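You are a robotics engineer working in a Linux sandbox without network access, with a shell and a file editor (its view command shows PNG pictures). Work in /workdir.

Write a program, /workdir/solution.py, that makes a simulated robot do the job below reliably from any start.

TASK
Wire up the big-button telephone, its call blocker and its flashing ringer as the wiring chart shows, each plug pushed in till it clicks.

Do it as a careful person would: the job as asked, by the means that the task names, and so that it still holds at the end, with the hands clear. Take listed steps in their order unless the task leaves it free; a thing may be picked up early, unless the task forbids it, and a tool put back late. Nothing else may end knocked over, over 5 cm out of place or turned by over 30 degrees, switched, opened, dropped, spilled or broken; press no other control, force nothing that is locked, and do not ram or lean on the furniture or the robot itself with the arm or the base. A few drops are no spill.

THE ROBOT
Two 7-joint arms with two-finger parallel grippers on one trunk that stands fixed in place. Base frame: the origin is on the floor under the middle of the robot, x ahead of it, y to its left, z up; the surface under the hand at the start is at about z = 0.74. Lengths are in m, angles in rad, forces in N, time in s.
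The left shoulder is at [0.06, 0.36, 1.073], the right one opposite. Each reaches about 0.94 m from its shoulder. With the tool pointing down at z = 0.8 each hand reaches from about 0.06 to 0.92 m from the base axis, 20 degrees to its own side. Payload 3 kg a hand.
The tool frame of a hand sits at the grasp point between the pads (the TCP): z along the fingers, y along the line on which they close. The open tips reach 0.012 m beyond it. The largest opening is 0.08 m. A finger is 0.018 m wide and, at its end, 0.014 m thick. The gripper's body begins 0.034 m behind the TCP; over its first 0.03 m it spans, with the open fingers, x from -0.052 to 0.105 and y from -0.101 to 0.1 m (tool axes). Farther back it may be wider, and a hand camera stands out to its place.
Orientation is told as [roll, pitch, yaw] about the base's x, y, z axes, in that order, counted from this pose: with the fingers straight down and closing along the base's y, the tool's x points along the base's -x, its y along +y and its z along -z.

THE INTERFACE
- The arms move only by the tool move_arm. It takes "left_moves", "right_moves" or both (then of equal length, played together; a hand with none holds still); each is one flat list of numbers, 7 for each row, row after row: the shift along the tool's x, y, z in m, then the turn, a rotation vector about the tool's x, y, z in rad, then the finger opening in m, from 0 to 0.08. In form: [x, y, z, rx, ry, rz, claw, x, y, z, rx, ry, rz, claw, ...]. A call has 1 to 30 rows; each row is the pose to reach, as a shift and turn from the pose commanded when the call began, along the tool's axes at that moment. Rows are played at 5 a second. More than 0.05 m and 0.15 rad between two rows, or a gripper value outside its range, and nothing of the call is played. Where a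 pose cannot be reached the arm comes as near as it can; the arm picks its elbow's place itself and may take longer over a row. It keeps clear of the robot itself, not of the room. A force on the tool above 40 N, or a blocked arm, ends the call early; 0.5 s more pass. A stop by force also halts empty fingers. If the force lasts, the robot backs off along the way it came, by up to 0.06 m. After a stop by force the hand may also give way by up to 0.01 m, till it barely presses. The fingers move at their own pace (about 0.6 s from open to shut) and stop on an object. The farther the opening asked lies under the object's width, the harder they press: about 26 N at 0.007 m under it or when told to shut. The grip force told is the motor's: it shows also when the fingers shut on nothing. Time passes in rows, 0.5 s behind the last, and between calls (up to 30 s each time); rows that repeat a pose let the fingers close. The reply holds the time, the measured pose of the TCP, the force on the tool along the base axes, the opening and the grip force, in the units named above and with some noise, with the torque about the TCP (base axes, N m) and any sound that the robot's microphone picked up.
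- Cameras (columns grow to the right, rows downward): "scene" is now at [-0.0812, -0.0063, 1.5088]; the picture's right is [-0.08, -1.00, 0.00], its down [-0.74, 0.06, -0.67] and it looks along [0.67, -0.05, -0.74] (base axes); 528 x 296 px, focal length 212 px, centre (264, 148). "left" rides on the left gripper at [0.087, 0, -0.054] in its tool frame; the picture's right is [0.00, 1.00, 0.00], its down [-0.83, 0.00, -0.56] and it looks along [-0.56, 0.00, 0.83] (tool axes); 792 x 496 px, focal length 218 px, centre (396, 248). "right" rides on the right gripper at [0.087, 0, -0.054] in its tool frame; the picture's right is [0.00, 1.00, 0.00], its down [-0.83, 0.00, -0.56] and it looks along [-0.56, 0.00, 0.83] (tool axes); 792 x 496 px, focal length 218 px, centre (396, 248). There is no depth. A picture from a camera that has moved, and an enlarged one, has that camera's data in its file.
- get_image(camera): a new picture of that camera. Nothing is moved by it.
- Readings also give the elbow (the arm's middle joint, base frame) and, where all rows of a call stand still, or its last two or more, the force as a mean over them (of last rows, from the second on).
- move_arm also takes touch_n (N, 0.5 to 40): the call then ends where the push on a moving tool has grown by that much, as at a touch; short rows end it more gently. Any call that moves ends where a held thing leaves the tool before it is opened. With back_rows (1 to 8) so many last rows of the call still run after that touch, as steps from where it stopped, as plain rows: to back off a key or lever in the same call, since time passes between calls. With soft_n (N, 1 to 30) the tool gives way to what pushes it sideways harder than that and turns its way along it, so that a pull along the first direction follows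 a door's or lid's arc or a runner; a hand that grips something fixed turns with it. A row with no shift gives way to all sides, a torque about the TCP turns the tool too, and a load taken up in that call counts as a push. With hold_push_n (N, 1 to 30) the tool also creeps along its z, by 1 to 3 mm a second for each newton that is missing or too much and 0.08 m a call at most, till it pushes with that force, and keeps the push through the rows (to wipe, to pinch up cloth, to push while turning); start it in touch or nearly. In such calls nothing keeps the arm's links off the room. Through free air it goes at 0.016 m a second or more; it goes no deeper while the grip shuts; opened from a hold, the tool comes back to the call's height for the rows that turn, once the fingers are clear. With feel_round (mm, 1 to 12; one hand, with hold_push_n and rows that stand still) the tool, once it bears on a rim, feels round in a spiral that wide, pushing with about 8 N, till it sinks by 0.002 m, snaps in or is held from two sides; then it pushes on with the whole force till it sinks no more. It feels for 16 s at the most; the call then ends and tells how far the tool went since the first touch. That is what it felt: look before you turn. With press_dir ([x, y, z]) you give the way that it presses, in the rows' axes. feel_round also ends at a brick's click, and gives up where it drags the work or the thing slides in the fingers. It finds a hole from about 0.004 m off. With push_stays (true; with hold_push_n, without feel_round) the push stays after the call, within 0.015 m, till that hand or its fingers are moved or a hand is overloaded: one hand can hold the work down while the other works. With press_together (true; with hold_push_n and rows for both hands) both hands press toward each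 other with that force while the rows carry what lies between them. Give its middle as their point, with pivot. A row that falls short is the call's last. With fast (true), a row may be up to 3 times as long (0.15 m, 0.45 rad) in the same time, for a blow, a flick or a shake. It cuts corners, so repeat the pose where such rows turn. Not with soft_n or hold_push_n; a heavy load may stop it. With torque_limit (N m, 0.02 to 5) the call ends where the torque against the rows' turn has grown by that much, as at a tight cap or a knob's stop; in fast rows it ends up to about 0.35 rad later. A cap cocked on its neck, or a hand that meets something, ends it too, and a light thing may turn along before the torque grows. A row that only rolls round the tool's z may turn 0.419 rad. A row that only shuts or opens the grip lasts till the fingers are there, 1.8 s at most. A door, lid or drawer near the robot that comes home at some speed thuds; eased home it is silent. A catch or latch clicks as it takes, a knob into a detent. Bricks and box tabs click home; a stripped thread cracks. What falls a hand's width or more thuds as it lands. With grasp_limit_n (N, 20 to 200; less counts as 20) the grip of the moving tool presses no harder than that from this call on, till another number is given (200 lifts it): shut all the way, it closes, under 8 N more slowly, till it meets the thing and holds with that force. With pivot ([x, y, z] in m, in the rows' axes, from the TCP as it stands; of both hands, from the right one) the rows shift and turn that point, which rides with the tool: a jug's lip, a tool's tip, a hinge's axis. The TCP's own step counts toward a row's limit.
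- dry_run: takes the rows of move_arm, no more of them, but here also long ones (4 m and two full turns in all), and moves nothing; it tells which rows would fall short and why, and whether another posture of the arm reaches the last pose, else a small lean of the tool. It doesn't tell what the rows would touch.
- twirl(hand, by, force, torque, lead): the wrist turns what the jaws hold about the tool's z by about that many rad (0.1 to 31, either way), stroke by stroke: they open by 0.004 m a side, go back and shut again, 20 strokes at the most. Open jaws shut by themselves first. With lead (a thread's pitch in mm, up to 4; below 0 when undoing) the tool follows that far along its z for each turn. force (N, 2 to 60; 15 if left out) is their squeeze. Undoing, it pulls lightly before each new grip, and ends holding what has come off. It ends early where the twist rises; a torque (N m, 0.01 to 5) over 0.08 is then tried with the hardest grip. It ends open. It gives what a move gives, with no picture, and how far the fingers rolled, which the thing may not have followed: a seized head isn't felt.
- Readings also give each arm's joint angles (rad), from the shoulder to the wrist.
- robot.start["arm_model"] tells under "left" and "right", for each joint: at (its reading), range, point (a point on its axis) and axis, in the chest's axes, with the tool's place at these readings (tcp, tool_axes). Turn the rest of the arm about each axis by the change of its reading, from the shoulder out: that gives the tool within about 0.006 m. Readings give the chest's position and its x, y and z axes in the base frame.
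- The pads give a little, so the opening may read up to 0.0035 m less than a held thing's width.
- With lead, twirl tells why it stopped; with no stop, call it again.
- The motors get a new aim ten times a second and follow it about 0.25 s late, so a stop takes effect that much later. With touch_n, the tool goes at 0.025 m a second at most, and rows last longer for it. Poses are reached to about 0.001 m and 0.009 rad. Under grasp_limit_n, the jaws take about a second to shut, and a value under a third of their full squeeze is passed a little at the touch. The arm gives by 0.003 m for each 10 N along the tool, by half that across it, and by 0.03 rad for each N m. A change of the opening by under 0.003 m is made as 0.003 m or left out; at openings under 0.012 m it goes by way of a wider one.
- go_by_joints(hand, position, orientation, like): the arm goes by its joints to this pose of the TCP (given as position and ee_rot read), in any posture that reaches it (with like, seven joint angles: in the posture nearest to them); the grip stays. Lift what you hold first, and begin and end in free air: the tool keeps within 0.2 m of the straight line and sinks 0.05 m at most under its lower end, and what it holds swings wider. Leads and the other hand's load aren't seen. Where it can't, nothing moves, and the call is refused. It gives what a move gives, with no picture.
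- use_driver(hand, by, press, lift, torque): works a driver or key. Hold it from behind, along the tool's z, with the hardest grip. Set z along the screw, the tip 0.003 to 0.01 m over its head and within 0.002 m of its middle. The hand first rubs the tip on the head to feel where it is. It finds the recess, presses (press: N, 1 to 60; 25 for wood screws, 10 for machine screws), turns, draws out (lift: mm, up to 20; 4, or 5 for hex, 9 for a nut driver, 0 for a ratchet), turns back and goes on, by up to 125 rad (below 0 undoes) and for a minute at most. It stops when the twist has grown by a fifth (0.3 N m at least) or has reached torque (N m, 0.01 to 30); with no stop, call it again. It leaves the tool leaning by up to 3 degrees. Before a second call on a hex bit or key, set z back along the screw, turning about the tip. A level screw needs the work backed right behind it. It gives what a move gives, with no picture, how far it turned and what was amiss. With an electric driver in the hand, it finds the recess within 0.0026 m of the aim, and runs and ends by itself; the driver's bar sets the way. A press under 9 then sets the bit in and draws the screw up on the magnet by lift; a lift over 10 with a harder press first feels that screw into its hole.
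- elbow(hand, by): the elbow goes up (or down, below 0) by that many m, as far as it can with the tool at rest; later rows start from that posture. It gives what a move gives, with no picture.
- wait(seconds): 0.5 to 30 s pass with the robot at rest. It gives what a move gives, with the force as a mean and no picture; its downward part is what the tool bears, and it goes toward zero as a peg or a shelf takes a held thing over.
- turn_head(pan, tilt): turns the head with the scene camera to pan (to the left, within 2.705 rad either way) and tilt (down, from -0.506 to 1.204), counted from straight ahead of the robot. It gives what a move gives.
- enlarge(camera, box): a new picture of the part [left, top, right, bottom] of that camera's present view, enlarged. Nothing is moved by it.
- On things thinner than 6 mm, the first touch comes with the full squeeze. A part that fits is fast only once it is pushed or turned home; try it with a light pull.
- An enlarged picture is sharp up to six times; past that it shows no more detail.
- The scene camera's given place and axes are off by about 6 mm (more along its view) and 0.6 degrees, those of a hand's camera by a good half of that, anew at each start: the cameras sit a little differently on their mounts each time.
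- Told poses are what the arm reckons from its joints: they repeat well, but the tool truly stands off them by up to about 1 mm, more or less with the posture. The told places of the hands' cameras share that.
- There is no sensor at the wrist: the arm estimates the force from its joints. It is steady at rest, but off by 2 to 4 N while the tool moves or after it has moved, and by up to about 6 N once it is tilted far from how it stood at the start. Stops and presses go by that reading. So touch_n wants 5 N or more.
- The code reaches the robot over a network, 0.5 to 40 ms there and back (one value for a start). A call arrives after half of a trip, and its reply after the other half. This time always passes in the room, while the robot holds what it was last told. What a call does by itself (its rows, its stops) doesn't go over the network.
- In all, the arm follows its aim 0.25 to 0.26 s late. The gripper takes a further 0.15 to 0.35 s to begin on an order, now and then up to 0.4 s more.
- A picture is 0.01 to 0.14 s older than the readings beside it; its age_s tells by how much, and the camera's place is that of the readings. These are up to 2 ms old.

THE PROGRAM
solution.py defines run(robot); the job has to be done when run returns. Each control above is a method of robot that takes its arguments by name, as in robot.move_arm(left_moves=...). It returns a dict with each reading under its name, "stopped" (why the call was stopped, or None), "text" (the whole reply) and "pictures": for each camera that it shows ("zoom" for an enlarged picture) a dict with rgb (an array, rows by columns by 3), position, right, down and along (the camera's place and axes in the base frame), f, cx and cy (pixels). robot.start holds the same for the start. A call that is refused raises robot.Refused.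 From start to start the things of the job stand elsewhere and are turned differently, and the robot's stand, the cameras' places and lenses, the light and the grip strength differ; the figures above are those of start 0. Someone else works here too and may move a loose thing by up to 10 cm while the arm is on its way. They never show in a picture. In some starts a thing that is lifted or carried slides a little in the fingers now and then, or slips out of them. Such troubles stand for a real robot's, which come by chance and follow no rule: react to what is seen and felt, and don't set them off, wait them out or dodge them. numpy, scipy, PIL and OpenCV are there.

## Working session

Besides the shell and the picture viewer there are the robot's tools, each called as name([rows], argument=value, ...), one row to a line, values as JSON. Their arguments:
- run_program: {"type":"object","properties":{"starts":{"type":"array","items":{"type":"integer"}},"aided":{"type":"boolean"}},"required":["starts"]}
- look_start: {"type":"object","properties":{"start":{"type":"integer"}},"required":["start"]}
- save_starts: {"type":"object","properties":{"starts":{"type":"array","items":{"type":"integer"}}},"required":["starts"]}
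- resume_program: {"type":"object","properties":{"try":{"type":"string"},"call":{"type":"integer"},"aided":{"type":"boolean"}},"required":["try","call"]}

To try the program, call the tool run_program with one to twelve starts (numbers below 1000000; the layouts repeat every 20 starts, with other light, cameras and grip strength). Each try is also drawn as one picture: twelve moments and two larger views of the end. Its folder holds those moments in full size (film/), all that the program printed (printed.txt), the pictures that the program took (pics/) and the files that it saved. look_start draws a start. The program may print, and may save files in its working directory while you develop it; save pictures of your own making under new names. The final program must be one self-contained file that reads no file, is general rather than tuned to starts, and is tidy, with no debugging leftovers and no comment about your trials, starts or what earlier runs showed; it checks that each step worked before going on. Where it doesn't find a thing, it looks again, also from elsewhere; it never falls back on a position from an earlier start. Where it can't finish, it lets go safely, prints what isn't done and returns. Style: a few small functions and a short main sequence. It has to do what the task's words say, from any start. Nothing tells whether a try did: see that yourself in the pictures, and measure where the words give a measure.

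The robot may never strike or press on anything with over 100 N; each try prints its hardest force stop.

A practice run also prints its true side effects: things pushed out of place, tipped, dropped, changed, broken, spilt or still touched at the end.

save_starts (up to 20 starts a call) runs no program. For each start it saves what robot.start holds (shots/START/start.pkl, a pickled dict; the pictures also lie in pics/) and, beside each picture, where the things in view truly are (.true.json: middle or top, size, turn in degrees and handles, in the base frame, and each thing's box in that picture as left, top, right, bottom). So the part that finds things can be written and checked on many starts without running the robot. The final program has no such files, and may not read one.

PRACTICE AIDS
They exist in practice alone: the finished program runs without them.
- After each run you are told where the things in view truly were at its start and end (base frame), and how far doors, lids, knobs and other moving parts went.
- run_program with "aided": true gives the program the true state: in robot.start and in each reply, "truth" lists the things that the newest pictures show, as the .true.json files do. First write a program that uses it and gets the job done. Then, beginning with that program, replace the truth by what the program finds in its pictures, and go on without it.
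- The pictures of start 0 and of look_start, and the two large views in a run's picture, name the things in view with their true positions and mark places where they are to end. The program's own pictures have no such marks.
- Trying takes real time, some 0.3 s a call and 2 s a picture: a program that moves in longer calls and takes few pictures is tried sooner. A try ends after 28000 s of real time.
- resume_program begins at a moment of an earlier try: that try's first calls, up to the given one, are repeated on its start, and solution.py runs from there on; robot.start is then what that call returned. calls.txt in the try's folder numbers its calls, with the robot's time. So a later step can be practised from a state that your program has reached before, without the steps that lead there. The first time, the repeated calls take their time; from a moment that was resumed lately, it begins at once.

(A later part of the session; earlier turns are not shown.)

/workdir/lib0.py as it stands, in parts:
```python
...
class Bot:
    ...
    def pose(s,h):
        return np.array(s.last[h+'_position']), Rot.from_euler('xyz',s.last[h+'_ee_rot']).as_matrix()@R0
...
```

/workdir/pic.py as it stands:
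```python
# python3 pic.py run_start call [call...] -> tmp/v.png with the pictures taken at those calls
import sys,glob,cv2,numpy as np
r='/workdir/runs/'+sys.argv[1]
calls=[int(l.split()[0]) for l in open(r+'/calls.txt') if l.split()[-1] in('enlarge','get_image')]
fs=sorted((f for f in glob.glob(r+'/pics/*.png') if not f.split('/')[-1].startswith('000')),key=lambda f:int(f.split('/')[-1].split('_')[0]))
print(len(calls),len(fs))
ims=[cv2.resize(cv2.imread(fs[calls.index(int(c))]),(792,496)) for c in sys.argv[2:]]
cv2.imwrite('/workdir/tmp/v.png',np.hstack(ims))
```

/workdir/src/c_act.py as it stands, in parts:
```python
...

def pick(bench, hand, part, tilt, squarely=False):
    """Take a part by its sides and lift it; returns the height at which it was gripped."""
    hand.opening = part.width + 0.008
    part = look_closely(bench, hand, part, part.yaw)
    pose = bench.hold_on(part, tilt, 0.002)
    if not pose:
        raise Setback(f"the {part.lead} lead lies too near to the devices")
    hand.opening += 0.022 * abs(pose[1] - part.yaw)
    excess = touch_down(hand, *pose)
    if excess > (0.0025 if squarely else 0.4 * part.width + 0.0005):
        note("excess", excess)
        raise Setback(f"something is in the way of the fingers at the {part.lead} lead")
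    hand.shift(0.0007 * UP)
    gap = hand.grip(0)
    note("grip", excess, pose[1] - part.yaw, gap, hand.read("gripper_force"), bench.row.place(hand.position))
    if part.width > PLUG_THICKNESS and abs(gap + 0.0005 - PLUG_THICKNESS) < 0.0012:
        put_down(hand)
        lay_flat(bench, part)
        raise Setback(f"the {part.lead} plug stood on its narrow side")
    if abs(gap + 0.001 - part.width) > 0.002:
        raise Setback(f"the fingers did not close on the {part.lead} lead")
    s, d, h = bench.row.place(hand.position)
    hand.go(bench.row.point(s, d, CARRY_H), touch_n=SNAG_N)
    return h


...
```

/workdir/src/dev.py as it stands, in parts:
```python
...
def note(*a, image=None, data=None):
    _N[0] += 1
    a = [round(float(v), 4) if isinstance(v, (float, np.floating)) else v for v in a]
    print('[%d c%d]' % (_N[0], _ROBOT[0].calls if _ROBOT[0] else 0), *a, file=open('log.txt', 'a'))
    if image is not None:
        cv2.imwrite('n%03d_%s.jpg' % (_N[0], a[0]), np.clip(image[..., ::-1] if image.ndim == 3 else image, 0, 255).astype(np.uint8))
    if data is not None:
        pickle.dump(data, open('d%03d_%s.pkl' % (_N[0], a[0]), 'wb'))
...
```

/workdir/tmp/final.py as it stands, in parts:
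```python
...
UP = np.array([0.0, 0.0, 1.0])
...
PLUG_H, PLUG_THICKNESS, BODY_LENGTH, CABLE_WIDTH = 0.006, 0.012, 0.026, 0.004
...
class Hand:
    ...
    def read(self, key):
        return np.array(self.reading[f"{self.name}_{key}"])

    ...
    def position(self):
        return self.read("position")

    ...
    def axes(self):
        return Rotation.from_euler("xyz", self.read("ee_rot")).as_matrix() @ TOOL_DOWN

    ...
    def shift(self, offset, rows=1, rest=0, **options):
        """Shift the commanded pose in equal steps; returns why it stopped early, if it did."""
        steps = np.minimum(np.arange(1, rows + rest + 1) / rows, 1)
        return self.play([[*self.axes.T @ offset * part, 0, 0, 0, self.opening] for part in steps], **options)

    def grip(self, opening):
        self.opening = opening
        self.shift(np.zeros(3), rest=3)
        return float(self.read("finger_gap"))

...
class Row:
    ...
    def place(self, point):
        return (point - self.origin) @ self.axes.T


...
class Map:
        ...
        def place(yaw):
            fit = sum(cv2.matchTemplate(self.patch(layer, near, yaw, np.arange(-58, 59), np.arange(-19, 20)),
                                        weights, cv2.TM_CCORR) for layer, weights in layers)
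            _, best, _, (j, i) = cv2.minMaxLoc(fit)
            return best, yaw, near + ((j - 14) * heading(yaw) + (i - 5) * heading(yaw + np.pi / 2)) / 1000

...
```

```bash
cd /workdir && cat src/a_base.py
```

```text
"""Wire up the big-button telephone, its call blocker and its flashing ringer."""
import contextlib
import itertools
from collections import namedtuple

import cv2
import numpy as np
from scipy.ndimage import gaussian_filter, map_coordinates
from scipy.optimize import least_squares
from scipy.spatial.transform import Rotation

UP = np.array([0.0, 0.0, 1.0])
TOOL_DOWN = np.diag([-1.0, 1.0, -1.0])
CAMERA_IN_TOOL = np.array([0.087, 0.0, -0.054])
TABLE_Z = 0.74
TRAVEL_Z = TABLE_Z + 0.125
SNAG_N, PUSH_N = 12, 31

# The five devices stand in one row with their fronts flush. Places are given in the row's
# frame: s to the right of the line terminal's socket, d out from the fronts, h above the table.
SOCKET_H = 0.030
DEVICE_H = 0.056
PLUG_H, PLUG_THICKNESS, BODY_LENGTH, CABLE_WIDTH = 0.006, 0.012, 0.026, 0.004
TABLE_S, TABLE_D = (-0.185, 1.0), 0.248

# The wiring chart: each socket with its lead, its place and the brightness of its device's front against its rim.
Socket = namedtuple("Socket", "name lead s face")
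SOCKETS = [
    Socket("line terminal LINE", "grey", 0.0, 1.2),
    Socket("call blocker LINE", "grey", 0.104, 0.3),
    Socket("call blocker PHONE", "white", 0.150, 0.3),
    Socket("call blocker 6 V", "black", 0.196, 0.3),
    Socket("power block 6 V", "black", 0.291, 0.8),
    Socket("power block 9 V", "red", 0.339, 0.8),
    Socket("telephone LINE", "white", 0.465, 1.2),
    Socket("telephone BELL", "blue", 0.555, 1.2),
    Socket("flashing ringer BELL", "blue", 0.692, 1.2),
    Socket("flashing ringer 9 V", "red", 0.748, 1.2),
]

# The devices' tops as coloured patches: from s, to s, from depth, to depth (mm), colour.
WOOD = (150, 85, 50)
TELEPHONE_TOP = [(410, 610, 0, 188, (200, 192, 165))] + [
    (423 + 36 * i, 454 + 36 * i, 34 + 36 * j, 64 + 36 * j, (140, 140, 142)) for i in range(3) for j in range(4)]
FIXED_TOPS = [
    (-34, 34, 0, 50, (215, 210, 200)),
    (80, 220, 0, 80, (70, 70, 70)), (93, 164, 30, 70, (160, 175, 145)), (179, 211, 34, 66, (190, 60, 60)),
    (265, 365, 0, 62, (125, 125, 128)), (287, 347, 28, 54, (195, 195, 195)),
    (660, 780, 0, 76, (205, 205, 200)), (730, 770, 30, 70, (215, 130, 40)),
]

# The leads in the order of wiring, the small loops first: length, how far the loop reaches out when it is
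# plugged in, width of a plug's body, length of its metal tip, and the size of the mouth that takes it.
Lead = namedtuple("Lead", "length loop width tip mouth")
LEADS = {
    "grey": Lead(0.30, 0.137, 0.015, 0.014, (0.0130, 0.0091)),
    "black": Lead(0.31, 0.140, 0.012, 0.010, (0.0066, 0.0066)),
    "blue": Lead(0.33, 0.148, 0.012, 0.015, (0.0043, 0.0043)),
    "white": Lead(0.51, 0.180, 0.015, 0.014, (0.0130, 0.0091)),
    "red": Lead(0.61, 0.190, 0.012, 0.010, (0.0066, 0.0066)),
}
LEAD_TONES = {"grey": (0.49, -1.03, 0), "white": (0.9, -0.94, 0), "black": (-0.42, -0.91, 0),
              "red": (-0.32, 0.05, 0.83), "blue": (0.05, -1.84, 0.16)}
WOOD_TONES = [(0, 0, 0), (-0.6, 0, 0), (-0.3, -0.25, 0), (0.25, -0.3, 0), (0.5, -0.5, 0)]  # plain, shaded, shining


class Setback(Exception):
    """A step did not work out; the scene has to be looked at afresh."""


class NoWay(Setback):
    """A way of tackling a plug is not open; nothing has been moved."""


def distance(first, second):
    return np.linalg.norm(first - second)


def heading(angle):
    return np.array([np.cos(angle), np.sin(angle), 0.0])


def wrap(angle):
    return (angle + np.pi) % (2 * np.pi) - np.pi


def attitude(yaw, tilt):
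    """Tool axes with the camera behind the heading and the fingers tilted forward."""
    return Rotation.from_euler("yz", [-tilt, yaw]).as_matrix() @ TOOL_DOWN


# ---------------------------------------------------------------- cameras and arms

class View:
    """A picture with its camera, corrected by the error of the camera's mount."""

    def __init__(self, picture, error=np.zeros(4)):
        axes = np.array([picture["right"], picture["down"], picture["along"]])
        self.rgb = picture["rgb"]
        self.position = picture["position"] + error[:3] @ axes
        self.axes = Rotation.from_rotvec([0, 0, error[3]]).as_matrix() @ axes
        self.f = picture["f"]
        self.centre = np.array([picture["cx"], picture["cy"]]) - 0.5

    def project(self, points):
        local = (points - self.position) @ self.axes.T
        return self.f * local[..., :2] / np.maximum(local[..., 2:], 1e-3) + self.centre

    def rectify(self, points):
        """The colours seen at a grid of points."""
        return cv2.remap(self.rgb, self.project(points).astype(np.float32), None, cv2.INTER_LINEAR,
                         borderMode=cv2.BORDER_REPLICATE).astype(np.float32)

    def shows(self, points):
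        """Which points lie in the picture, short of the hand's own fingers."""
        column, line = np.moveaxis(self.project(points), -1, 0)
        return (line > 0) & (line < self.centre[1] + 0.25 * self.f) & (column > 0) & (column < self.rgb.shape[1] - 1)

    def sample(self, image, points):
        pixels = self.project(points)
        return map_coordinates(image, [pixels[..., 1], pixels[..., 0]], order=1, mode="nearest")


def mosaic(views, points):
    """The colours at a grid of points, each taken from the nearest camera."""
    nearest = np.argmin([np.linalg.norm(points - view.position, axis=-1) for view in views], axis=0)
    return np.choose(nearest[..., None], [view.rectify(points) for view in views])


class Hand:
    """One arm with its gripper and camera."""

    def __init__(self, robot, name):
        self.robot, self.name = robot, name
        self.side = 1 if name == "left" else -1
        self.reading = robot.start
        self.yaw = self.tilt = 0.0
        self.opening = 0.08
        self.clicked = False
        self.wary = 0  # so many of the next moves are slow and guarded, after a snag
        self.camera_error = np.zeros(4)

    def read(self, key):
        return np.array(self.reading[f"{self.name}_{key}"])

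    @property
    def position(self):
        return self.read("position")

    @property
    def axes(self):
        return Rotation.from_euler("xyz", self.read("ee_rot")).as_matrix() @ TOOL_DOWN

    @property
    def holding(self):
        return self.opening == 0 and self.read("finger_gap") > 0.002

    def rows(self, poses):
        here, axes = self.position, self.axes
        return [[*axes.T @ (position - here), *Rotation.from_matrix(axes.T @ attitude(yaw, tilt)).as_rotvec(),
                 self.opening] for position, yaw, tilt in poses]

    def play(self, rows, **options):
        self.reading = self.robot.move_arm(**{f"{self.name}_moves": np.ravel(rows).tolist()}, **options)
        self.clicked = self.clicked or "snap" in (self.reading.get("heard") or "")
        return self.reading["stopped"]

    def reaches(self, poses):
        reply = self.robot.dry_run(**{f"{self.name}_moves": np.ravel(self.rows(poses)).tolist()})
        return "fall short" not in reply["text"]

    def go(self, position, yaw=None, tilt=None, step=0.035, rest=0, **options):
        """Move along a straight line, and make sure of having arrived."""
        start = np.r_[self.position, self.yaw, self.tilt]
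        end = np.r_[position, self.yaw if yaw is None else yaw, self.tilt if tilt is None else tilt]
        count = int(max(np.linalg.norm((end - start)[:3]) / step, np.linalg.norm((end - start)[3:]) / 0.11)) + 1
        path = np.r_[np.linspace(start, end, count + 1)[1:], np.tile(end, (rest, 1))]
        if self.wary:
            self.wary -= 1
            options.setdefault("touch_n", 2 * SNAG_N)
        for part in np.array_split(path, len(path) // 22 + 1):
            stopped = self.play(self.rows((pose[:3], *pose[3:]) for pose in part), **options)
            if not stopped and 0.006 < distance(self.position, part[-1, :3]) < 0.02:
                stopped = self.shift(part[-1, :3] - self.position, rows=2, **options)
            self.wary = 3 if stopped else self.wary
            if stopped or np.linalg.norm(self.position - part[-1, :3]) > 0.006:
                roll, pitch, yaw = self.read("ee_rot")
                self.yaw, self.tilt = self.yaw + wrap(yaw - self.yaw), -pitch
                note("snag", str(stopped)[:18], self.position - part[-1, :3], self.position, self.read("contact_force"), self.read("joint angles"))
                raise Setback(f"the {self.name} hand did not arrive")
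            self.yaw, self.tilt = part[-1, 3:]

    def travel(self, position, yaw, tilt, rest=0):
        """Go over the top of everything on the table."""
        if self.position[2] < TRAVEL_Z - 0.005:
            self.go(np.r_[self.position[:2], TRAVEL_Z])
        if position[2] < TRAVEL_Z:
            self.go(np.r_[position[:2], TRAVEL_Z], yaw, tilt)
        self.go(position, yaw, tilt, step=0.015 if position[2] < TRAVEL_Z else 0.035, rest=rest)

    def unwind(self, position, yaw):
        """Bring the arm back to its plain posture, with the fingers straight down."""
        self.reading = self.robot.go_by_joints(hand=self.name, position=position.tolist(), orientation=[0, 0, yaw],
                                               like=[0, 0.1, 0, 2.2, 0, 1, 0])
        self.yaw, self.tilt = yaw, 0.0

    def shift(self, offset, rows=1, rest=0, **options):
        """Shift the commanded pose in equal steps; returns why it stopped early, if it did."""
        steps = np.minimum(np.arange(1, rows + rest + 1) / rows, 1)
        return self.play([[*self.axes.T @ offset * part, 0, 0, 0, self.opening] for part in steps], **options)

    def grip(self, opening):
        self.opening = opening
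        self.shift(np.zeros(3), rest=3)
        return float(self.read("finger_gap"))

    def look(self, point=None, zoom=1):
        """A picture of this hand's camera, enlarged round a point if one is given."""
        if point is None:
            return View(self.robot.get_image(camera=self.name)["pictures"][self.name], self.camera_error)
        return View(self.enlarge(point, zoom), self.camera_error)

    def enlarge(self, point, zoom):
        first = self.robot.start["pictures"][self.name]
        lens_axes = np.array([[0, 1, 0], [-0.827, 0, -0.562], [-0.562, 0, 0.827]])
        local = lens_axes @ (self.axes.T @ (point - self.position) - CAMERA_IN_TOOL) - self.camera_error[:3]
        size = np.array(first["rgb"].shape[1::-1])
        half = size / 2 / zoom
        middle = np.clip(first["f"] * local[:2] / local[2] + size / 2, half, size - half)
        box = np.r_[middle - half, middle + half].round().astype(int).tolist()
        return self.robot.enlarge(camera=self.name, box=box)["pictures"]["zoom"]


def pad_borders(gap, outward):
    """Points (tool frame) along the four borders between the black pads and the light fingers."""
    t = np.linspace(0, 1, 14)[:, None]
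    lines = []
    for side in (1, -1):
        y = gap / 2 + outward
        lines.append([0.0086, side * (y + 0.0094), -0.004] + t * [0, 0, 0.012])
        lines.append([-0.007, side * (y + 0.0080), -0.0063] + t * [0.013, 0, 0])
    return np.array(lines)


def calibrate(hand):
    """Find the error of the camera's mount from where the open hand's own pads appear."""
    picture = hand.enlarge(hand.position, 2.4)
    grey = gaussian_filter(picture["rgb"].mean(2), 0.7)

    def borders(outward):
        return pad_borders(0.08, outward) @ hand.axes.T + hand.position

    view = View(picture)
    trials = np.array(list(itertools.product(range(-11, 12), range(-11, 12), range(-20, 21)))) / 1000
    shifts = (trials @ view.axes)[:, None, None]
    light, dark = (view.sample(np.log(grey + 10), borders(outward) - shifts) for outward in (0.001, -0.001))
    contrast = np.clip(light - dark, -1, 0.6).mean(2)
    error = np.r_[trials[np.argmax(contrast.mean(1) + contrast.min(1))], 0]
    offsets = np.linspace(-0.0012, 0.0012, 49)
    for _ in range(3):
        view = View(picture, error)
        across = np.array([borders(outward) for outward in offsets])
        weight = np.maximum(np.gradient(view.sample(grey, across), axis=0), 1e-3)[..., None] ** 3
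        seen = view.project((across * weight).sum(0) / weight.sum(0))

        def misses(trial):
            lines = View(picture, trial).project(borders(0))
            along = lines[:, -1:] - lines[:, :1]
            normal = along[..., ::-1] * [1, -1] / np.linalg.norm(along, axis=2, keepdims=True)
            return ((seen - lines) * normal).sum(2).ravel()

        fit = least_squares(misses, error, loss="soft_l1", f_scale=0.3, x_scale=[1e-3, 1e-3, 1e-3, 1e-2])
        error = fit.x
    if np.median(abs(fit.fun)) > 0.6:
        raise Setback(f"the {hand.name} camera could not make out its own fingers")
    hand.camera_error = error


# ---------------------------------------------------------------- the row of devices

class Row:
    """The frame of the device fronts; yaw is the heading of a plug that goes into them."""

    def __init__(self, origin, yaw):
        self.origin, self.yaw = origin, yaw
        self.axes = np.array([heading(yaw - np.pi / 2), -heading(yaw), UP])

    def point(self, s, d, h=0.0):
        return self.origin + np.stack(np.broadcast_arrays(s, d, h), -1) @ self.axes

    def place(self, point):
        return (point - self.origin) @ self.axes.T


def match_tops(views, patches, deep, around, reach, turns):
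    """The row frame, within reach of a guess, in which the coloured patches fit the pictures best."""
    cell = 0.003
    corners = np.array([patch[:4] for patch in patches]) / 1000
    s = np.arange(corners[:, 0].min() - 0.02, corners[:, 1].max() + 0.02, cell)
    depth = np.arange(0, deep, cell)
    template = np.tile(np.float32(WOOD), (len(depth), len(s), 1))
    for (left, right, near, far), patch in zip(corners, patches):
        template[np.ix_((depth >= near) & (depth < far), (s >= left) & (s < right))] = patch[4]
    margin = int(reach / cell)
    wide_s, wide_depth = (axis[0] + cell * np.arange(-margin, len(axis) + margin) for axis in (s, depth))
    best = (-1, None)
    for turn in turns:
        row = Row(around.origin, around.yaw + turn)
        row.origin = row.origin + around.point(s.mean(), 0) - row.point(s.mean(), 0)
        grid = row.point(wide_s[None], -wide_depth[:, None], DEVICE_H)
        fit = cv2.matchTemplate(mosaic(views, grid), template, cv2.TM_CCOEFF_NORMED)
        i, j = np.unravel_index(fit.argmax(), fit.shape)
        if fit[i, j] > best[0]:
            best = fit[i, j], Row(row.point((j - margin) * cell, (margin - i) * cell), row.yaw)
    return best


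def sight_socket(hand, socket, guess, row, zoom, reach):
    """The camera's place and the point of the front's plane where it sees the socket's mouth."""
    cell = 0.00015
    kind = LEADS[socket.lead]
    view = hand.look(guess, zoom)

    def grid(half_width, half_height):
        return np.meshgrid(*(cell * np.arange(-int(half / cell), int(half / cell) + 1)
                             for half in (half_width, half_height)))

    u, v = grid(*np.add(kind.mouth, 0.006) / 2)
    if kind.mouth[0] == kind.mouth[1]:
        outside = np.hypot(u, v) - kind.mouth[0] / 2
    else:
        outside = np.maximum(abs(u) - kind.mouth[0] / 2, abs(v) - kind.mouth[1] / 2)
    template = np.interp(outside, [-0.0002, 0.0002, 0.0004, 0.0008], [0.15, 1, 1, socket.face])
    wide_u, wide_v = grid(u.max() + reach, v.max() + 0.007)
    points = guess + wide_u[..., None] * row.axes[0] + wide_v[..., None] * UP
    front = view.rectify(points).mean(2)
    fit = cv2.matchTemplate(front, template.astype(np.float32), cv2.TM_CCOEFF_NORMED)
    i, j = np.unravel_index(fit.argmax(), fit.shape)
    note("socket", socket.name, fit[i, j], image=front if fit[i, j] < 0.8 else None)
    if fit[i, j] < 0.65:
        return None
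    return view.position, points[i + len(u) // 2, j + u.shape[1] // 2]


def locate_socket(hand, socket, row):
    """Triangulate a socket's mouth from two sides, and from more if those disagree."""
    guess = row.point(socket.s, 0, SOCKET_H)
    hand.opening = 0.08
    rays, move = [], hand.travel
    for aside, out in ((0.035, 0.07), (-0.035, 0.07), (0.05, 0.09), (-0.05, 0.09), (0.0, 0.08)):
        station = row.point(socket.s - aside * hand.side, out, 0.085)
        move(station, row.yaw, 0.2, rest=2)
        move = hand.go
        ray = sight_socket(hand, socket, guess, row, 4, 0.02)
        if ray is None:
            continue
        for other in rays:
            mouth, miss = meet(ray, other)
            apart = np.linalg.norm(ray[0] - other[0]) > 0.045
            note("meet", socket.name, miss, row.place(mouth))
            if apart and miss < 0.001 and np.linalg.norm(mouth - guess) < 0.025:
                return mouth
        rays.append(ray)
    raise Setback(f"{socket.name} was not found")


def meet(first, second):
    """The point nearest to two rays, each given by two points, and how far they pass apart."""
    (a, b), (c, d) = first, second
    t, u = np.linalg.lstsq(np.c_[b - a, c - d], c - a, rcond=None)[0]
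    p, q = a + t * (b - a), c + u * (d - c)
    return (p + q) / 2, np.linalg.norm(p - q)


def find_row(hands):
    """Find the devices by their tops, then fix the row's frame by its two outermost sockets."""
    for x, height in ((0.63, 1.05), (0.55, 1.08), (0.68, 1.08)):
        for hand in hands[::-1]:
            hand.travel(np.array([x, 0.2 * hand.side, height]), 0.0, 0.05, rest=1)
        views = [hand.look() for hand in hands]
        fit, row = match_tops(views, FIXED_TOPS + TELEPHONE_TOP, 0.1,
                              Row(np.array([0.7, 0.37, TABLE_Z]), 0.0), 0.27, np.radians(np.arange(-24, 24.1, 1)))
        note("row", fit, row.origin, row.yaw)
        if fit < 0.4:
            continue
        try:
            ends = [locate_socket(hands[0], SOCKETS[0], row), locate_socket(hands[1], SOCKETS[-1], row)]
        except Setback:
            continue
        along = ends[1] - ends[0]
        note("ends", ends, np.linalg.norm(along))
        if abs(np.linalg.norm(along) - SOCKETS[-1].s) < 0.008:
            origin = np.r_[ends[0][:2], (ends[0][2] + ends[1][2]) / 2 - SOCKET_H]
            return Row(origin, np.arctan2(along[0], -along[1]))
    raise Setback("the devices were not found")
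```

```bash
cd /workdir && grep -nE "enlarge|get_image" runs/037_start167/calls.txt | awk '{print $1}' | awk -F: '$2>1195 && $2<1300 {printf "%s ", $2}'; echo; python3 pic.py 037_start167 1205 1288; ls runs/037_start167 | head -5
```

```text
1196 1200 1202 1205 1219 1221 1223 1225 1227 1230 1244 1246 1248 1250 1252 1255 1271 1273 1275 1277 1279 1283 1285 1288 
311 311
calls.txt
d010_survey.pkl
d015_survey.pkl
d021_survey.pkl
d034_survey.pkl
```

View /workdir/tmp/v.png

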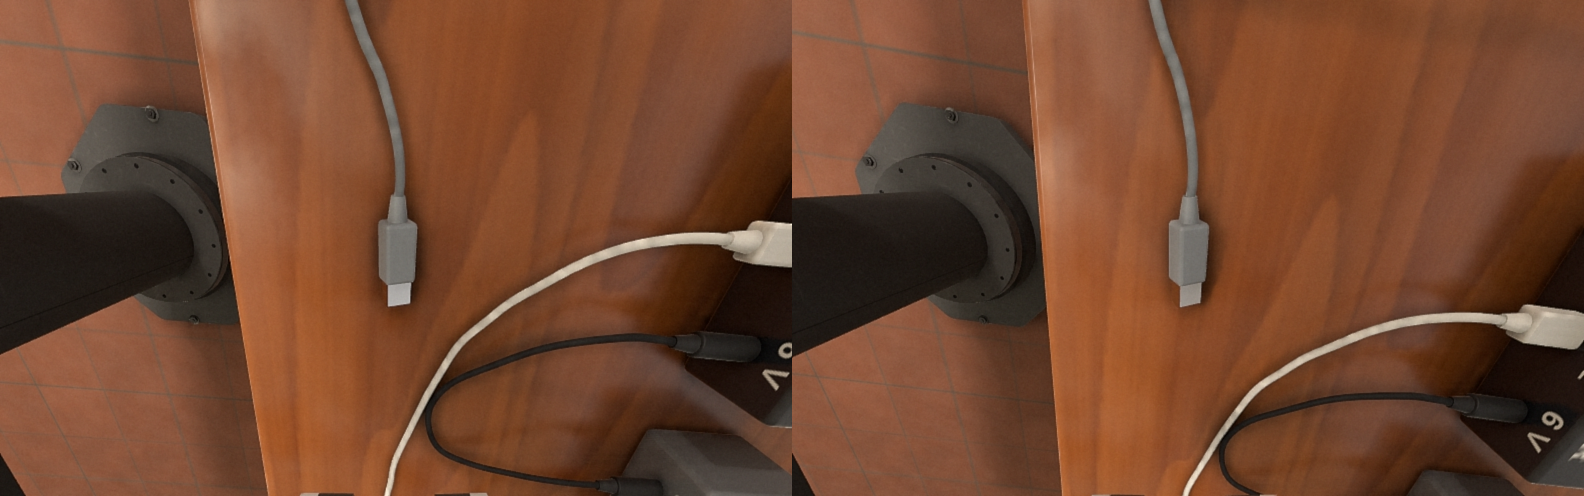

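```bash
cd /workdir && cat mkx.sh tmp/x1.py src/dev.py final.py; grep -n "survey" runs/037_start167/log.txt | sed -n '36,39p' | cut -c1-80; for r in 030 032 033 037; do grep -H "\] grip" runs/${r}_*/log.txt | awk '$6>0.0160 {print $1,$6}' | sed 's/runs.//; s/.log.txt//' | tr '\n' ';'; echo; done
```

```text
# sh mkx.sh run_start noteno : solution.py = sources + x2 (restore) + state + x1
python3 - <<P > tmp/xs.py
import pickle,glob
v=pickle.load(open(glob.glob('/workdir/runs/$1/d%03d_*.pkl'%$2)[0],'rb')); print('STATE=',repr(pickle.dumps((None,)+tuple(v[1:]))))
P
cat src/a_base.py src/b_map.py src/c_act.py src/dev.py tmp/x2.py tmp/xs.py tmp/x1.py > solution.py
def run(robot):
    b=restore(robot,STATE)
    for i in range(16):
        try:
            if not work_on(b): break
        except Setback as e:
            note('SETBACK',e); [put_down(h) for h in b.hands]
    report(b)


# ---- dev hooks
import pickle, time
np.set_printoptions(precision=4, suppress=True, linewidth=200)
_N = [0]
_ROBOT = [None]
def note(*a, image=None, data=None):
    _N[0] += 1
    a = [round(float(v), 4) if isinstance(v, (float, np.floating)) else v for v in a]
    print('[%d c%d]' % (_N[0], _ROBOT[0].calls if _ROBOT[0] else 0), *a, file=open('log.txt', 'a'))
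    if image is not None:
        cv2.imwrite('n%03d_%s.jpg' % (_N[0], a[0]), np.clip(image[..., ::-1] if image.ndim == 3 else image, 0, 255).astype(np.uint8))
    if data is not None:
        pickle.dump(data, open('d%03d_%s.pkl' % (_N[0], a[0]), 'wb'))
def vdict(v):
    return dict(vars(v))
class Spy:
    def __init__(s, r):
        s.r = r; s.start = r.start; s.Refused = r.Refused; s.calls = 0; s.truth = r.start.get('truth'); _ROBOT[0] = s
    def __getattr__(s, k):
        f = getattr(s.r, k)
        def g(**kw):
            r = f(**kw); s.calls += 1; s.text = r.get('text', '')
            if 'truth' in r: s.truth = r['truth']
            if r.get('heard'): note('heard', r['heard'])
            if r.get('stopped') and 'as much as was asked' not in r['stopped']: note('stopped', r['stopped'])
            return r
        return g
def draw_map(m, plugs=()):
    pal = {'grey': (140, 140, 140), 'white': (255, 255, 255), 'black': (0, 160, 0), 'red': (255, 40, 40), 'blue': (60, 90, 255)}
    g = m.tone[..., 0]; rb = m.tone[..., 1] + 1.0; q = m.tone[..., 2]
    im = np.dstack([np.exp(4.5 + g + (q + rb) / 2), np.exp(4.5 + g), np.exp(4.5 + g + (q - rb) / 2)]).astype(np.float32) - 8
    im = np.ascontiguousarray(np.clip(im, 0, 255).astype(np.uint8))
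    for p in plugs:
        def px(x): return tuple(((m.row.place(x)[:2] - [TABLE_S[0], 0]) * 1000).round().astype(int).tolist())
        cv2.line(im, px(p.centre), px(p.centre + 0.035 * heading(p.yaw)), (0, 255, 0), 1)
        x, y = px(p.centre); cv2.circle(im, (x, y), 2, (0, 255, 0), -1)
        cv2.putText(im, '%.2f %.1f' % (m.fits.get(id(p), 0), m.clutter(p)), (x - 30, y + 24), 0, 0.38, (255, 255, 0), 1)
    cl = sum(m.colours[c][..., None] * np.float32(pal[c]) for c in pal) + (m.things * (1 - sum(m.colours.values())))[..., None] * np.float32([200, 0, 200])
    return im, cl
def crop_map(m, plugs, at):
    a, b = draw_map(m, plugs)
    x, y = ((m.row.place(at.centre)[:2] - [TABLE_S[0], 0]) * 1000).astype(int)
    x0 = max(x - 80, 0)
    return cv2.resize(np.hstack([a[:, x0:x0 + 160], b[:, x0:x0 + 160]]), None, fx=2, fy=2)
def state(bench, table):
    return ([dict(vdict(v), rgb=cv2.imencode('.jpg', v.rgb, [1, 95])[1]) for v in table.views], vars(bench.row), vars(bench.phone), [tuple(s) for s in bench.wired])
MAX_STEPS = 45
# builds the final solution.py (or the path given) from src/, without the development hooks
import re,sys,ast
t=''.join(open(f'/workdir/src/{n}.py').read() for n in ('a_base','b_map','c_act'))
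drop=re.compile(r'\s*(note\(|if share < 0\.6: note|robot = Spy|self\.tone, self\.fits|self\.fits\[)')
t=''.join(l for l in t.splitlines(True) if not drop.match(l))
t=t.replace(' as setback:',':').replace('stopped = hand.shift(way','hand.shift(way')
t=re.sub(r'for cost, ([a-z, ]+) in sorted\(',r'for _, \1 in sorted(',t)
ast.parse(t); assert 'note(' not in t and 'Spy' not in t
open(sys.argv[1] if len(sys.argv)>1 else '/workdir/solution.py','w').write(t)
print(len(t.splitlines()),'lines; longest',max(map(len,t.splitlines())))
320:[320 c1196] survey
331:[331 c1227] survey
339:[339 c1252] survey
345:[345 c1279] survey



037_start167:[111 0.0182;037_start167:[118 0.0182;037_start167:[327 0.0173;037_start167:[335 0.018;037_start167:[352 0.018;037_start167:[363 0.018;037_start167:[371 0.018;037_start171:[174 0.0164;
```

```bash
cd /workdir && python3 - <<'P'
p='src/c_act.py'; t=open(p).read()
t=t.replace('''def pick(bench, hand, part, tilt, squarely=False):
''','''def square_up(hand, width):
    """Roll a flat plug that is caught by two edges: grip it higher up and press it aslant on the table, either way."""
    level = hand.position
    for side in (1, -1):
        hand.grip(width + 0.008)
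        hand.shift((level[2] + 0.005 - hand.position[2]) * UP)
        hand.grip(0)
        hand.shift(0.011 * side * hand.axes[:, 1] - 0.012 * UP, rows=12, touch_n=25)
        note("squared", side, hand.read("finger_gap"), hand.read("contact_force"), hand.position - level)
        hand.shift(0.0003 * hand.read("contact_force") * [0.5, 0.5, 1], rows=2)
        note("squared", hand.read("finger_gap"), hand.read("contact_force"), hand.position - level)
        if gripped(hand, width):
            return


def gripped(hand, width, tolerance=0.002):
    return abs(hand.read("finger_gap") + 0.0008 - width) < tolerance


def pick(bench, hand, part, tilt, squarely=False):
''')
t=t.replace('''    gap = hand.grip(0)
    note("grip", excess, pose[1] - part.yaw, gap, hand.read("gripper_force"), bench.row.place(hand.position))
    if part.width > PLUG_THICKNESS and abs(gap + 0.0005 - PLUG_THICKNESS) < 0.0012:
''','''    hand.grip(0)
    note("grip", excess, pose[1] - part.yaw, hand.read("finger_gap"), hand.read("gripper_force"), bench.row.place(hand.position))
    flat = part.width > PLUG_THICKNESS
    if flat and gripped(hand, part.width + 0.0035):
        square_up(hand, part.width)
    if flat and gripped(hand, PLUG_THICKNESS, 0.0014):
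''')
t=t.replace('''    if abs(gap + 0.001 - part.width) > 0.002:
''','''    if not gripped(hand, part.width):
''')
open(p,'w').write(t)
P
python3 - <<'P'
import glob,re,collections
c=collections.Counter()
for f in glob.glob('/workdir/runs/03[0237]_*/log.txt'):
    for l in open(f):
        if '] grip' in l:
            w=l.split('[')[1].split()
            c[round(float(w[-2])*2000)/2]+=1
print(sorted(c.items()))
P
grep -n "grip(" src/*.py | grep -v "^.*:    hand.grip\|        hand.grip"
```

```text
[(0.0, 9), (2.0, 9), (2.5, 32), (3.0, 26), (3.5, 4), (5.5, 1), (6.0, 1), (10.5, 16), (11.0, 356), (11.5, 62), (12.0, 2), (12.5, 2), (14.0, 239), (14.5, 114), (16.5, 1), (17.5, 1), (18.0, 6)]
src/a_base.py:212:    def grip(self, opening):
src/c_act.py:348:    if abs(hand.grip(0) - width) > 0.003:
```

```bash
cd /workdir && python3 - <<'P'
p='src/c_act.py'; t=open(p).read()
t=t.replace('''def gripped(hand, width, tolerance=0.002):
    return abs(hand.read("finger_gap") + 0.0008 - width) < tolerance


''','')
t=t.replace('gripped(hand, part.width + 0.0035)','hand.spans(np.hypot(part.width, PLUG_THICKNESS))')
t=t.replace('gripped(hand, PLUG_THICKNESS, 0.0014)','hand.spans(PLUG_THICKNESS)')
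t=t.replace('gripped(hand, part.width)','hand.spans(part.width)').replace('gripped(hand, width)','hand.spans(width)')
t=t.replace('''    if abs(hand.grip(0) - width) > 0.003:
''','''    hand.grip(0)
    if not hand.spans(width):
''')
open(p,'w').write(t)
p='src/a_base.py'; t=open(p).read()
t=t.replace('''        self.shift(np.zeros(3), rest=3)
        return float(self.read("finger_gap"))
''','''        self.shift(np.zeros(3), rest=3)

    def spans(self, width):
        """Whether the jaws have shut on something of this width."""
        return abs(self.read("finger_gap") + 0.001 - width) < 0.002
''')
open(p,'w').write(t)
P
grep -n "= hand.grip\|(hand.grip" src/*.py; sed -i 's/range(16)/range(5)/' tmp/x1.py; sh mkx.sh 037_start167 320; python3 -c "import ast;ast.parse(open('/workdir/solution.py').read())"; cat tmp/x2.py
```

```text
def restore(robot, pkl):
    robot = Spy(robot)
    robot.start["pictures"]={n:robot.get_image(camera=n)["pictures"][n] for n in ('left','right')}
    views,row,phone,wired=pickle.loads(pkl)
    b=Bench(robot); b.row=Row(row['origin'],row['yaw']); b.phone=Row(phone['origin'],phone['yaw']); b.wired={Socket(*w) for w in wired}
    for h in b.hands:
        r,p,y=h.read('ee_rot'); h.yaw,h.tilt=y,-p
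        calibrate(h)
    return b
def plugs_of(b):
    t=b.survey(); J=list_jobs(b,t); note('survey',image=draw_map(t)[0])
    return {(j.plug.lead,'L' if j.socket==b.open_sockets(j.plug.lead)[0] else 'R'):j for j in J}
```

resume_program(try="037_start167", call=1196)

```text
start 167: the program ran to its end; ended at 1989 s after 72 calls; force stops 1, the hardest at 54 N; side effects: none; picture: runs/038_start167/film.png
truly, at the start (base frame, m): grey telephone lead middle [0.572, 0.19, 0.743]; grey lead plug middle [0.583, 0.343, 0.746], turned -4.0 degrees; grey lead plug middle [0.56, 0.038, 0.746], turned 176.0 degrees; white telephone lead middle [0.597, -0.035, 0.743]; white lead plug middle [0.634, 0.22, 0.746], turned -9.0 degrees; white lead plug middle [0.558, -0.29, 0.746], turned 173.0 degrees; blue telephone lead middle [0.594, -0.279, 0.743]; blue lead plug middle [0.6, -0.111, 0.746], turned -1.0 degrees; blue lead plug middle [0.592, -0.448, 0.746], turned 180.0 degrees; black telephone lead middle [0.63, -0.072, 0.743]; black lead plug middle [0.638, 0.084, 0.746], turned -3.0 degrees; black lead plug middle [0.62, -0.228, 0.746], turned 177.0 degrees; red telephone lead middle [0.544, -0.029, 0.744]; red lead plug middle [0.468, 0.267, 0.746], turned 15.0 degrees; red lead plug middle [0.625, -0.323, 0.746], turned -170.0 degrees; big-button telephone handset middle [0.774, -0.248, 0.815], turned -92.0 degrees
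truly, at the end (base frame, m): grey telephone lead middle [0.583, 0.255, 0.757]; grey lead plug middle [0.652, 0.327, 0.77], turned -87.0 degrees; grey lead plug middle [0.659, 0.223, 0.77], turned -87.0 degrees; white telephone lead middle [0.564, 0.002, 0.752]; white lead plug middle [0.662, 0.177, 0.77], turned -87.0 degrees; white lead plug middle [0.68, -0.153, 0.77], turned -88.0 degrees; blue telephone lead middle [0.6, -0.313, 0.755]; blue lead plug middle [0.684, -0.243, 0.77], turned -87.0 degrees; blue lead plug middle [0.691, -0.364, 0.77], turned -87.0 degrees; black telephone lead middle [0.584, 0.069, 0.756]; black lead plug middle [0.662, 0.131, 0.77], turned -87.0 degrees; black lead plug middle [0.668, 0.036, 0.77], turned -86.0 degrees; red telephone lead middle [0.557, -0.227, 0.751]; red lead plug middle [0.669, -0.012, 0.77], turned -86.0 degrees; red lead plug middle [0.691, -0.42, 0.77], turned -87.0 degrees; big-button telephone handset middle [0.792, -0.253, 0.815], turned -87.0 degrees
Done: all ten plugs have clicked in.
```

```bash
cd /workdir; cut -c1-200 runs/038_start167/log.txt
```

```text
[1 c6] phone 0.5622 [ 0.525 -0.003  0.   ] 0.0
[2 c14] doubt call blocker PHONE 0.5576
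[3 c14] survey
[4 c14] chosen grey 0.168 0.1709 0.006 -1.4663 0.0045
[5 c15] connect left call blocker LINE 0.12
[6 c18] socket call blocker LINE 0.916
[7 c20] socket call blocker LINE 0.9341
[8 c20] meet call blocker LINE 0.0003 [0.104  0.0007 0.0301]
[9 c23] close (array([0.171 , 0.1701, 0.006 ]), np.float64(-1.4837579840658386), np.float32(0.10957047))
[10 c30] grip -0.0003 0.0 0.0173 32.0 [0.1659 0.1705 0.0137]
[11 c34] stopped stopped in row 12 (left hand): the force on the tool passed its limit at 54 N (the readings are from after the stop); the commanded pose is now the measured one
[12 c34] squared 1 0.0145 [-3.5  0.1  0.2] [ 0.0083  0.0003 -0.001 ]
[13 c35] squared 0.0145 [-3.6  0.1  0.3] [ 0.0083  0.0004 -0.001 ]
[14 c42] probe (0, 0) [0.0001 0.0128 0.0007] [-3.5 -0.4 -2.6]
[15 c46] probe (0, -2.2) [ 0.0003  0.0047 -0.0022] [-2.8 -0.2 -3.2]
[16 c54] heard snap
[17 c54] push True 0 -0.0378 [ 0.6727 13.8545  0.6   ]
[18 c61] unwind left [ 1.283 -0.07  -0.97   2.496 -0.099  0.684  0.436]
[19 c68] phone 0.5436 [ 0.525 -0.003  0.   ] 0.0
[20 c72] doubt call blocker PHONE 0.4509
[21 c72] survey
```

```bash
cd /workdir && python3 - <<'P'
p='src/c_act.py'; t=open(p).read()
t=t.replace('''        hand.shift(0.011 * side * hand.axes[:, 1] - 0.012 * UP, rows=12, touch_n=25)
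''','''        hand.shift(0.009 * side * hand.axes[:, 1], rows=6, hold_push_n=12)
''')
open(p,'w').write(t)
P
sed -i 's/range(5)/range(2)/' tmp/x1.py; sh mkx.sh 037_start167 320
```

```text
(no output)
```

resume_program(try="037_start167", call=1196)

```text
start 167: the program ran to its end; ended at 1984 s after 68 calls; force stops 0; side effects: none; picture: runs/039_start167/film.png
truly, at the start (base frame, m): grey telephone lead middle [0.572, 0.19, 0.743]; grey lead plug middle [0.583, 0.343, 0.746], turned -4.0 degrees; grey lead plug middle [0.56, 0.038, 0.746], turned 176.0 degrees; white telephone lead middle [0.597, -0.035, 0.743]; white lead plug middle [0.634, 0.22, 0.746], turned -9.0 degrees; white lead plug middle [0.558, -0.29, 0.746], turned 173.0 degrees; blue telephone lead middle [0.594, -0.279, 0.743]; blue lead plug middle [0.6, -0.111, 0.746], turned -1.0 degrees; blue lead plug middle [0.592, -0.448, 0.746], turned 180.0 degrees; black telephone lead middle [0.63, -0.072, 0.743]; black lead plug middle [0.638, 0.084, 0.746], turned -3.0 degrees; black lead plug middle [0.62, -0.228, 0.746], turned 177.0 degrees; red telephone lead middle [0.544, -0.029, 0.744]; red lead plug middle [0.468, 0.267, 0.746], turned 15.0 degrees; red lead plug middle [0.625, -0.323, 0.746], turned -170.0 degrees; big-button telephone handset middle [0.774, -0.248, 0.815], turned -92.0 degrees
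truly, at the end (base frame, m): grey telephone lead middle [0.584, 0.255, 0.757]; grey lead plug middle [0.652, 0.326, 0.77], turned -87.0 degrees; grey lead plug middle [0.659, 0.223, 0.77], turned -87.0 degrees; white telephone lead middle [0.564, 0.002, 0.752]; white lead plug middle [0.662, 0.177, 0.77], turned -87.0 degrees; white lead plug middle [0.68, -0.153, 0.77], turned -88.0 degrees; blue telephone lead middle [0.6, -0.313, 0.755]; blue lead plug middle [0.684, -0.243, 0.77], turned -87.0 degrees; blue lead plug middle [0.691, -0.364, 0.77], turned -87.0 degrees; black telephone lead middle [0.584, 0.069, 0.756]; black lead plug middle [0.662, 0.131, 0.77], turned -87.0 degrees; black lead plug middle [0.668, 0.036, 0.77], turned -86.0 degrees; red telephone lead middle [0.557, -0.227, 0.751]; red lead plug middle [0.669, -0.012, 0.77], turned -86.0 degrees; red lead plug middle [0.691, -0.42, 0.77], turned -87.0 degrees; big-button telephone handset middle [0.792, -0.253, 0.815], turned -87.0 degrees
Done: all ten plugs have clicked in.
```

```bash
cd /workdir; grep -vE "socket|phone|doubt|meet" runs/039_start167/log.txt | cut -c1-200
```

```text
[3 c14] survey
[4 c14] chosen grey 0.168 0.1709 0.006 -1.4838 0.0069
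[5 c15] connect left call blocker LINE 0.12
[9 c23] close (array([0.171 , 0.1699, 0.006 ]), np.float64(-1.4837579840658386), np.float32(0.087484874))
[10 c29] grip -0.0003 0.0 0.0175 31.9 [0.1658 0.1705 0.0138]
[11 c33] squared 1 0.0143 [-8.4 -0.8  9.4] [ 0.0082 -0.0011  0.0019]
[12 c34] squared 0.0143 [-4.5 -0.5  4.1] [ 0.0082 -0.0011  0.0019]
[13 c41] probe (0, 0) [ 0.0006  0.006  -0.0008] [-1.4  1.  -1.9]
[14 c50] heard snap
[15 c50] push True 0 -0.037 [ 2.0235 12.9242  0.3   ]
[16 c57] unwind left [ 1.262 -0.07  -0.949  2.499 -0.099  0.675  0.443]
[19 c68] survey
```

```bash
cd /workdir && python3 - <<'P'
p='src/c_act.py'; t=open(p).read()
t=t.replace('''        hand.shift(0.0003 * hand.read("contact_force") * [0.5, 0.5, 1], rows=2)
        note("squared", hand.read("finger_gap"), hand.read("contact_force"), hand.position - level)
''','')
t=t.replace('''    level = hand.position
    for side in (1, -1):
        hand.grip(width + 0.008)
        hand.shift((level[2] + 0.005 - hand.position[2]) * UP)''','''    level = hand.position[2] + 0.005
    for side in (-1, 1):
        hand.grip(width + 0.008)
        hand.shift((level - hand.position[2]) * UP)''').replace("hand.position - level)","hand.position[2] - level)")
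open(p,'w').write(t)
P
sh mkx.sh 037_start167 320
```

```text
(no output)
```

resume_program(try="037_start167", call=1196)

```text
start 167: the program ran to its end; ended at 1982 s after 66 calls; force stops 0; side effects: none; picture: runs/040_start167/film.png
truly, at the start (base frame, m): grey telephone lead middle [0.572, 0.19, 0.743]; grey lead plug middle [0.583, 0.343, 0.746], turned -4.0 degrees; grey lead plug middle [0.56, 0.038, 0.746], turned 176.0 degrees; white telephone lead middle [0.597, -0.035, 0.743]; white lead plug middle [0.634, 0.22, 0.746], turned -9.0 degrees; white lead plug middle [0.558, -0.29, 0.746], turned 173.0 degrees; blue telephone lead middle [0.594, -0.279, 0.743]; blue lead plug middle [0.6, -0.111, 0.746], turned -1.0 degrees; blue lead plug middle [0.592, -0.448, 0.746], turned 180.0 degrees; black telephone lead middle [0.63, -0.072, 0.743]; black lead plug middle [0.638, 0.084, 0.746], turned -3.0 degrees; black lead plug middle [0.62, -0.228, 0.746], turned 177.0 degrees; red telephone lead middle [0.544, -0.029, 0.744]; red lead plug middle [0.468, 0.267, 0.746], turned 15.0 degrees; red lead plug middle [0.625, -0.323, 0.746], turned -170.0 degrees; big-button telephone handset middle [0.774, -0.248, 0.815], turned -92.0 degrees
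truly, at the end (base frame, m): grey telephone lead middle [0.583, 0.255, 0.757]; grey lead plug middle [0.652, 0.326, 0.77], turned -87.0 degrees; grey lead plug middle [0.659, 0.223, 0.77], turned -87.0 degrees; white telephone lead middle [0.564, 0.002, 0.752]; white lead plug middle [0.662, 0.177, 0.77], turned -87.0 degrees; white lead plug middle [0.68, -0.153, 0.77], turned -88.0 degrees; blue telephone lead middle [0.6, -0.313, 0.755]; blue lead plug middle [0.684, -0.243, 0.77], turned -87.0 degrees; blue lead plug middle [0.691, -0.364, 0.77], turned -87.0 degrees; black telephone lead middle [0.584, 0.069, 0.756]; black lead plug middle [0.662, 0.131, 0.77], turned -87.0 degrees; black lead plug middle [0.668, 0.036, 0.77], turned -86.0 degrees; red telephone lead middle [0.557, -0.227, 0.751]; red lead plug middle [0.669, -0.012, 0.77], turned -86.0 degrees; red lead plug middle [0.691, -0.42, 0.77], turned -87.0 degrees; big-button telephone handset middle [0.792, -0.253, 0.815], turned -87.0 degrees
Done: all ten plugs have clicked in.
```

```bash
cd /workdir; grep -vE "socket|phone|doubt|meet" runs/040_start167/log.txt | cut -c1-200
```

```text
[3 c14] survey
[4 c14] chosen grey 0.168 0.1709 0.006 -1.4838 0.0074
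[5 c15] connect left call blocker LINE 0.12
[9 c23] close (array([0.171 , 0.1701, 0.006 ]), np.float64(-1.5012112765857817), np.float32(0.08403621))
[10 c29] grip -0.0001 0.0 0.0175 31.8 [0.1656 0.1703 0.0131]
[11 c33] squared -1 0.0147 [2.1 1.8 4.9] -0.0047
[12 c40] probe (0, 0) [ 0.0004  0.0055 -0.0001] [-1.6 -0.8 -1.7]
[13 c48] heard snap
[14 c48] push True 0 -0.0377 [-0.3575 12.4985  1.2   ]
[15 c55] unwind left [ 1.276 -0.07  -0.965  2.494 -0.106  0.686  0.442]
[18 c66] survey
```

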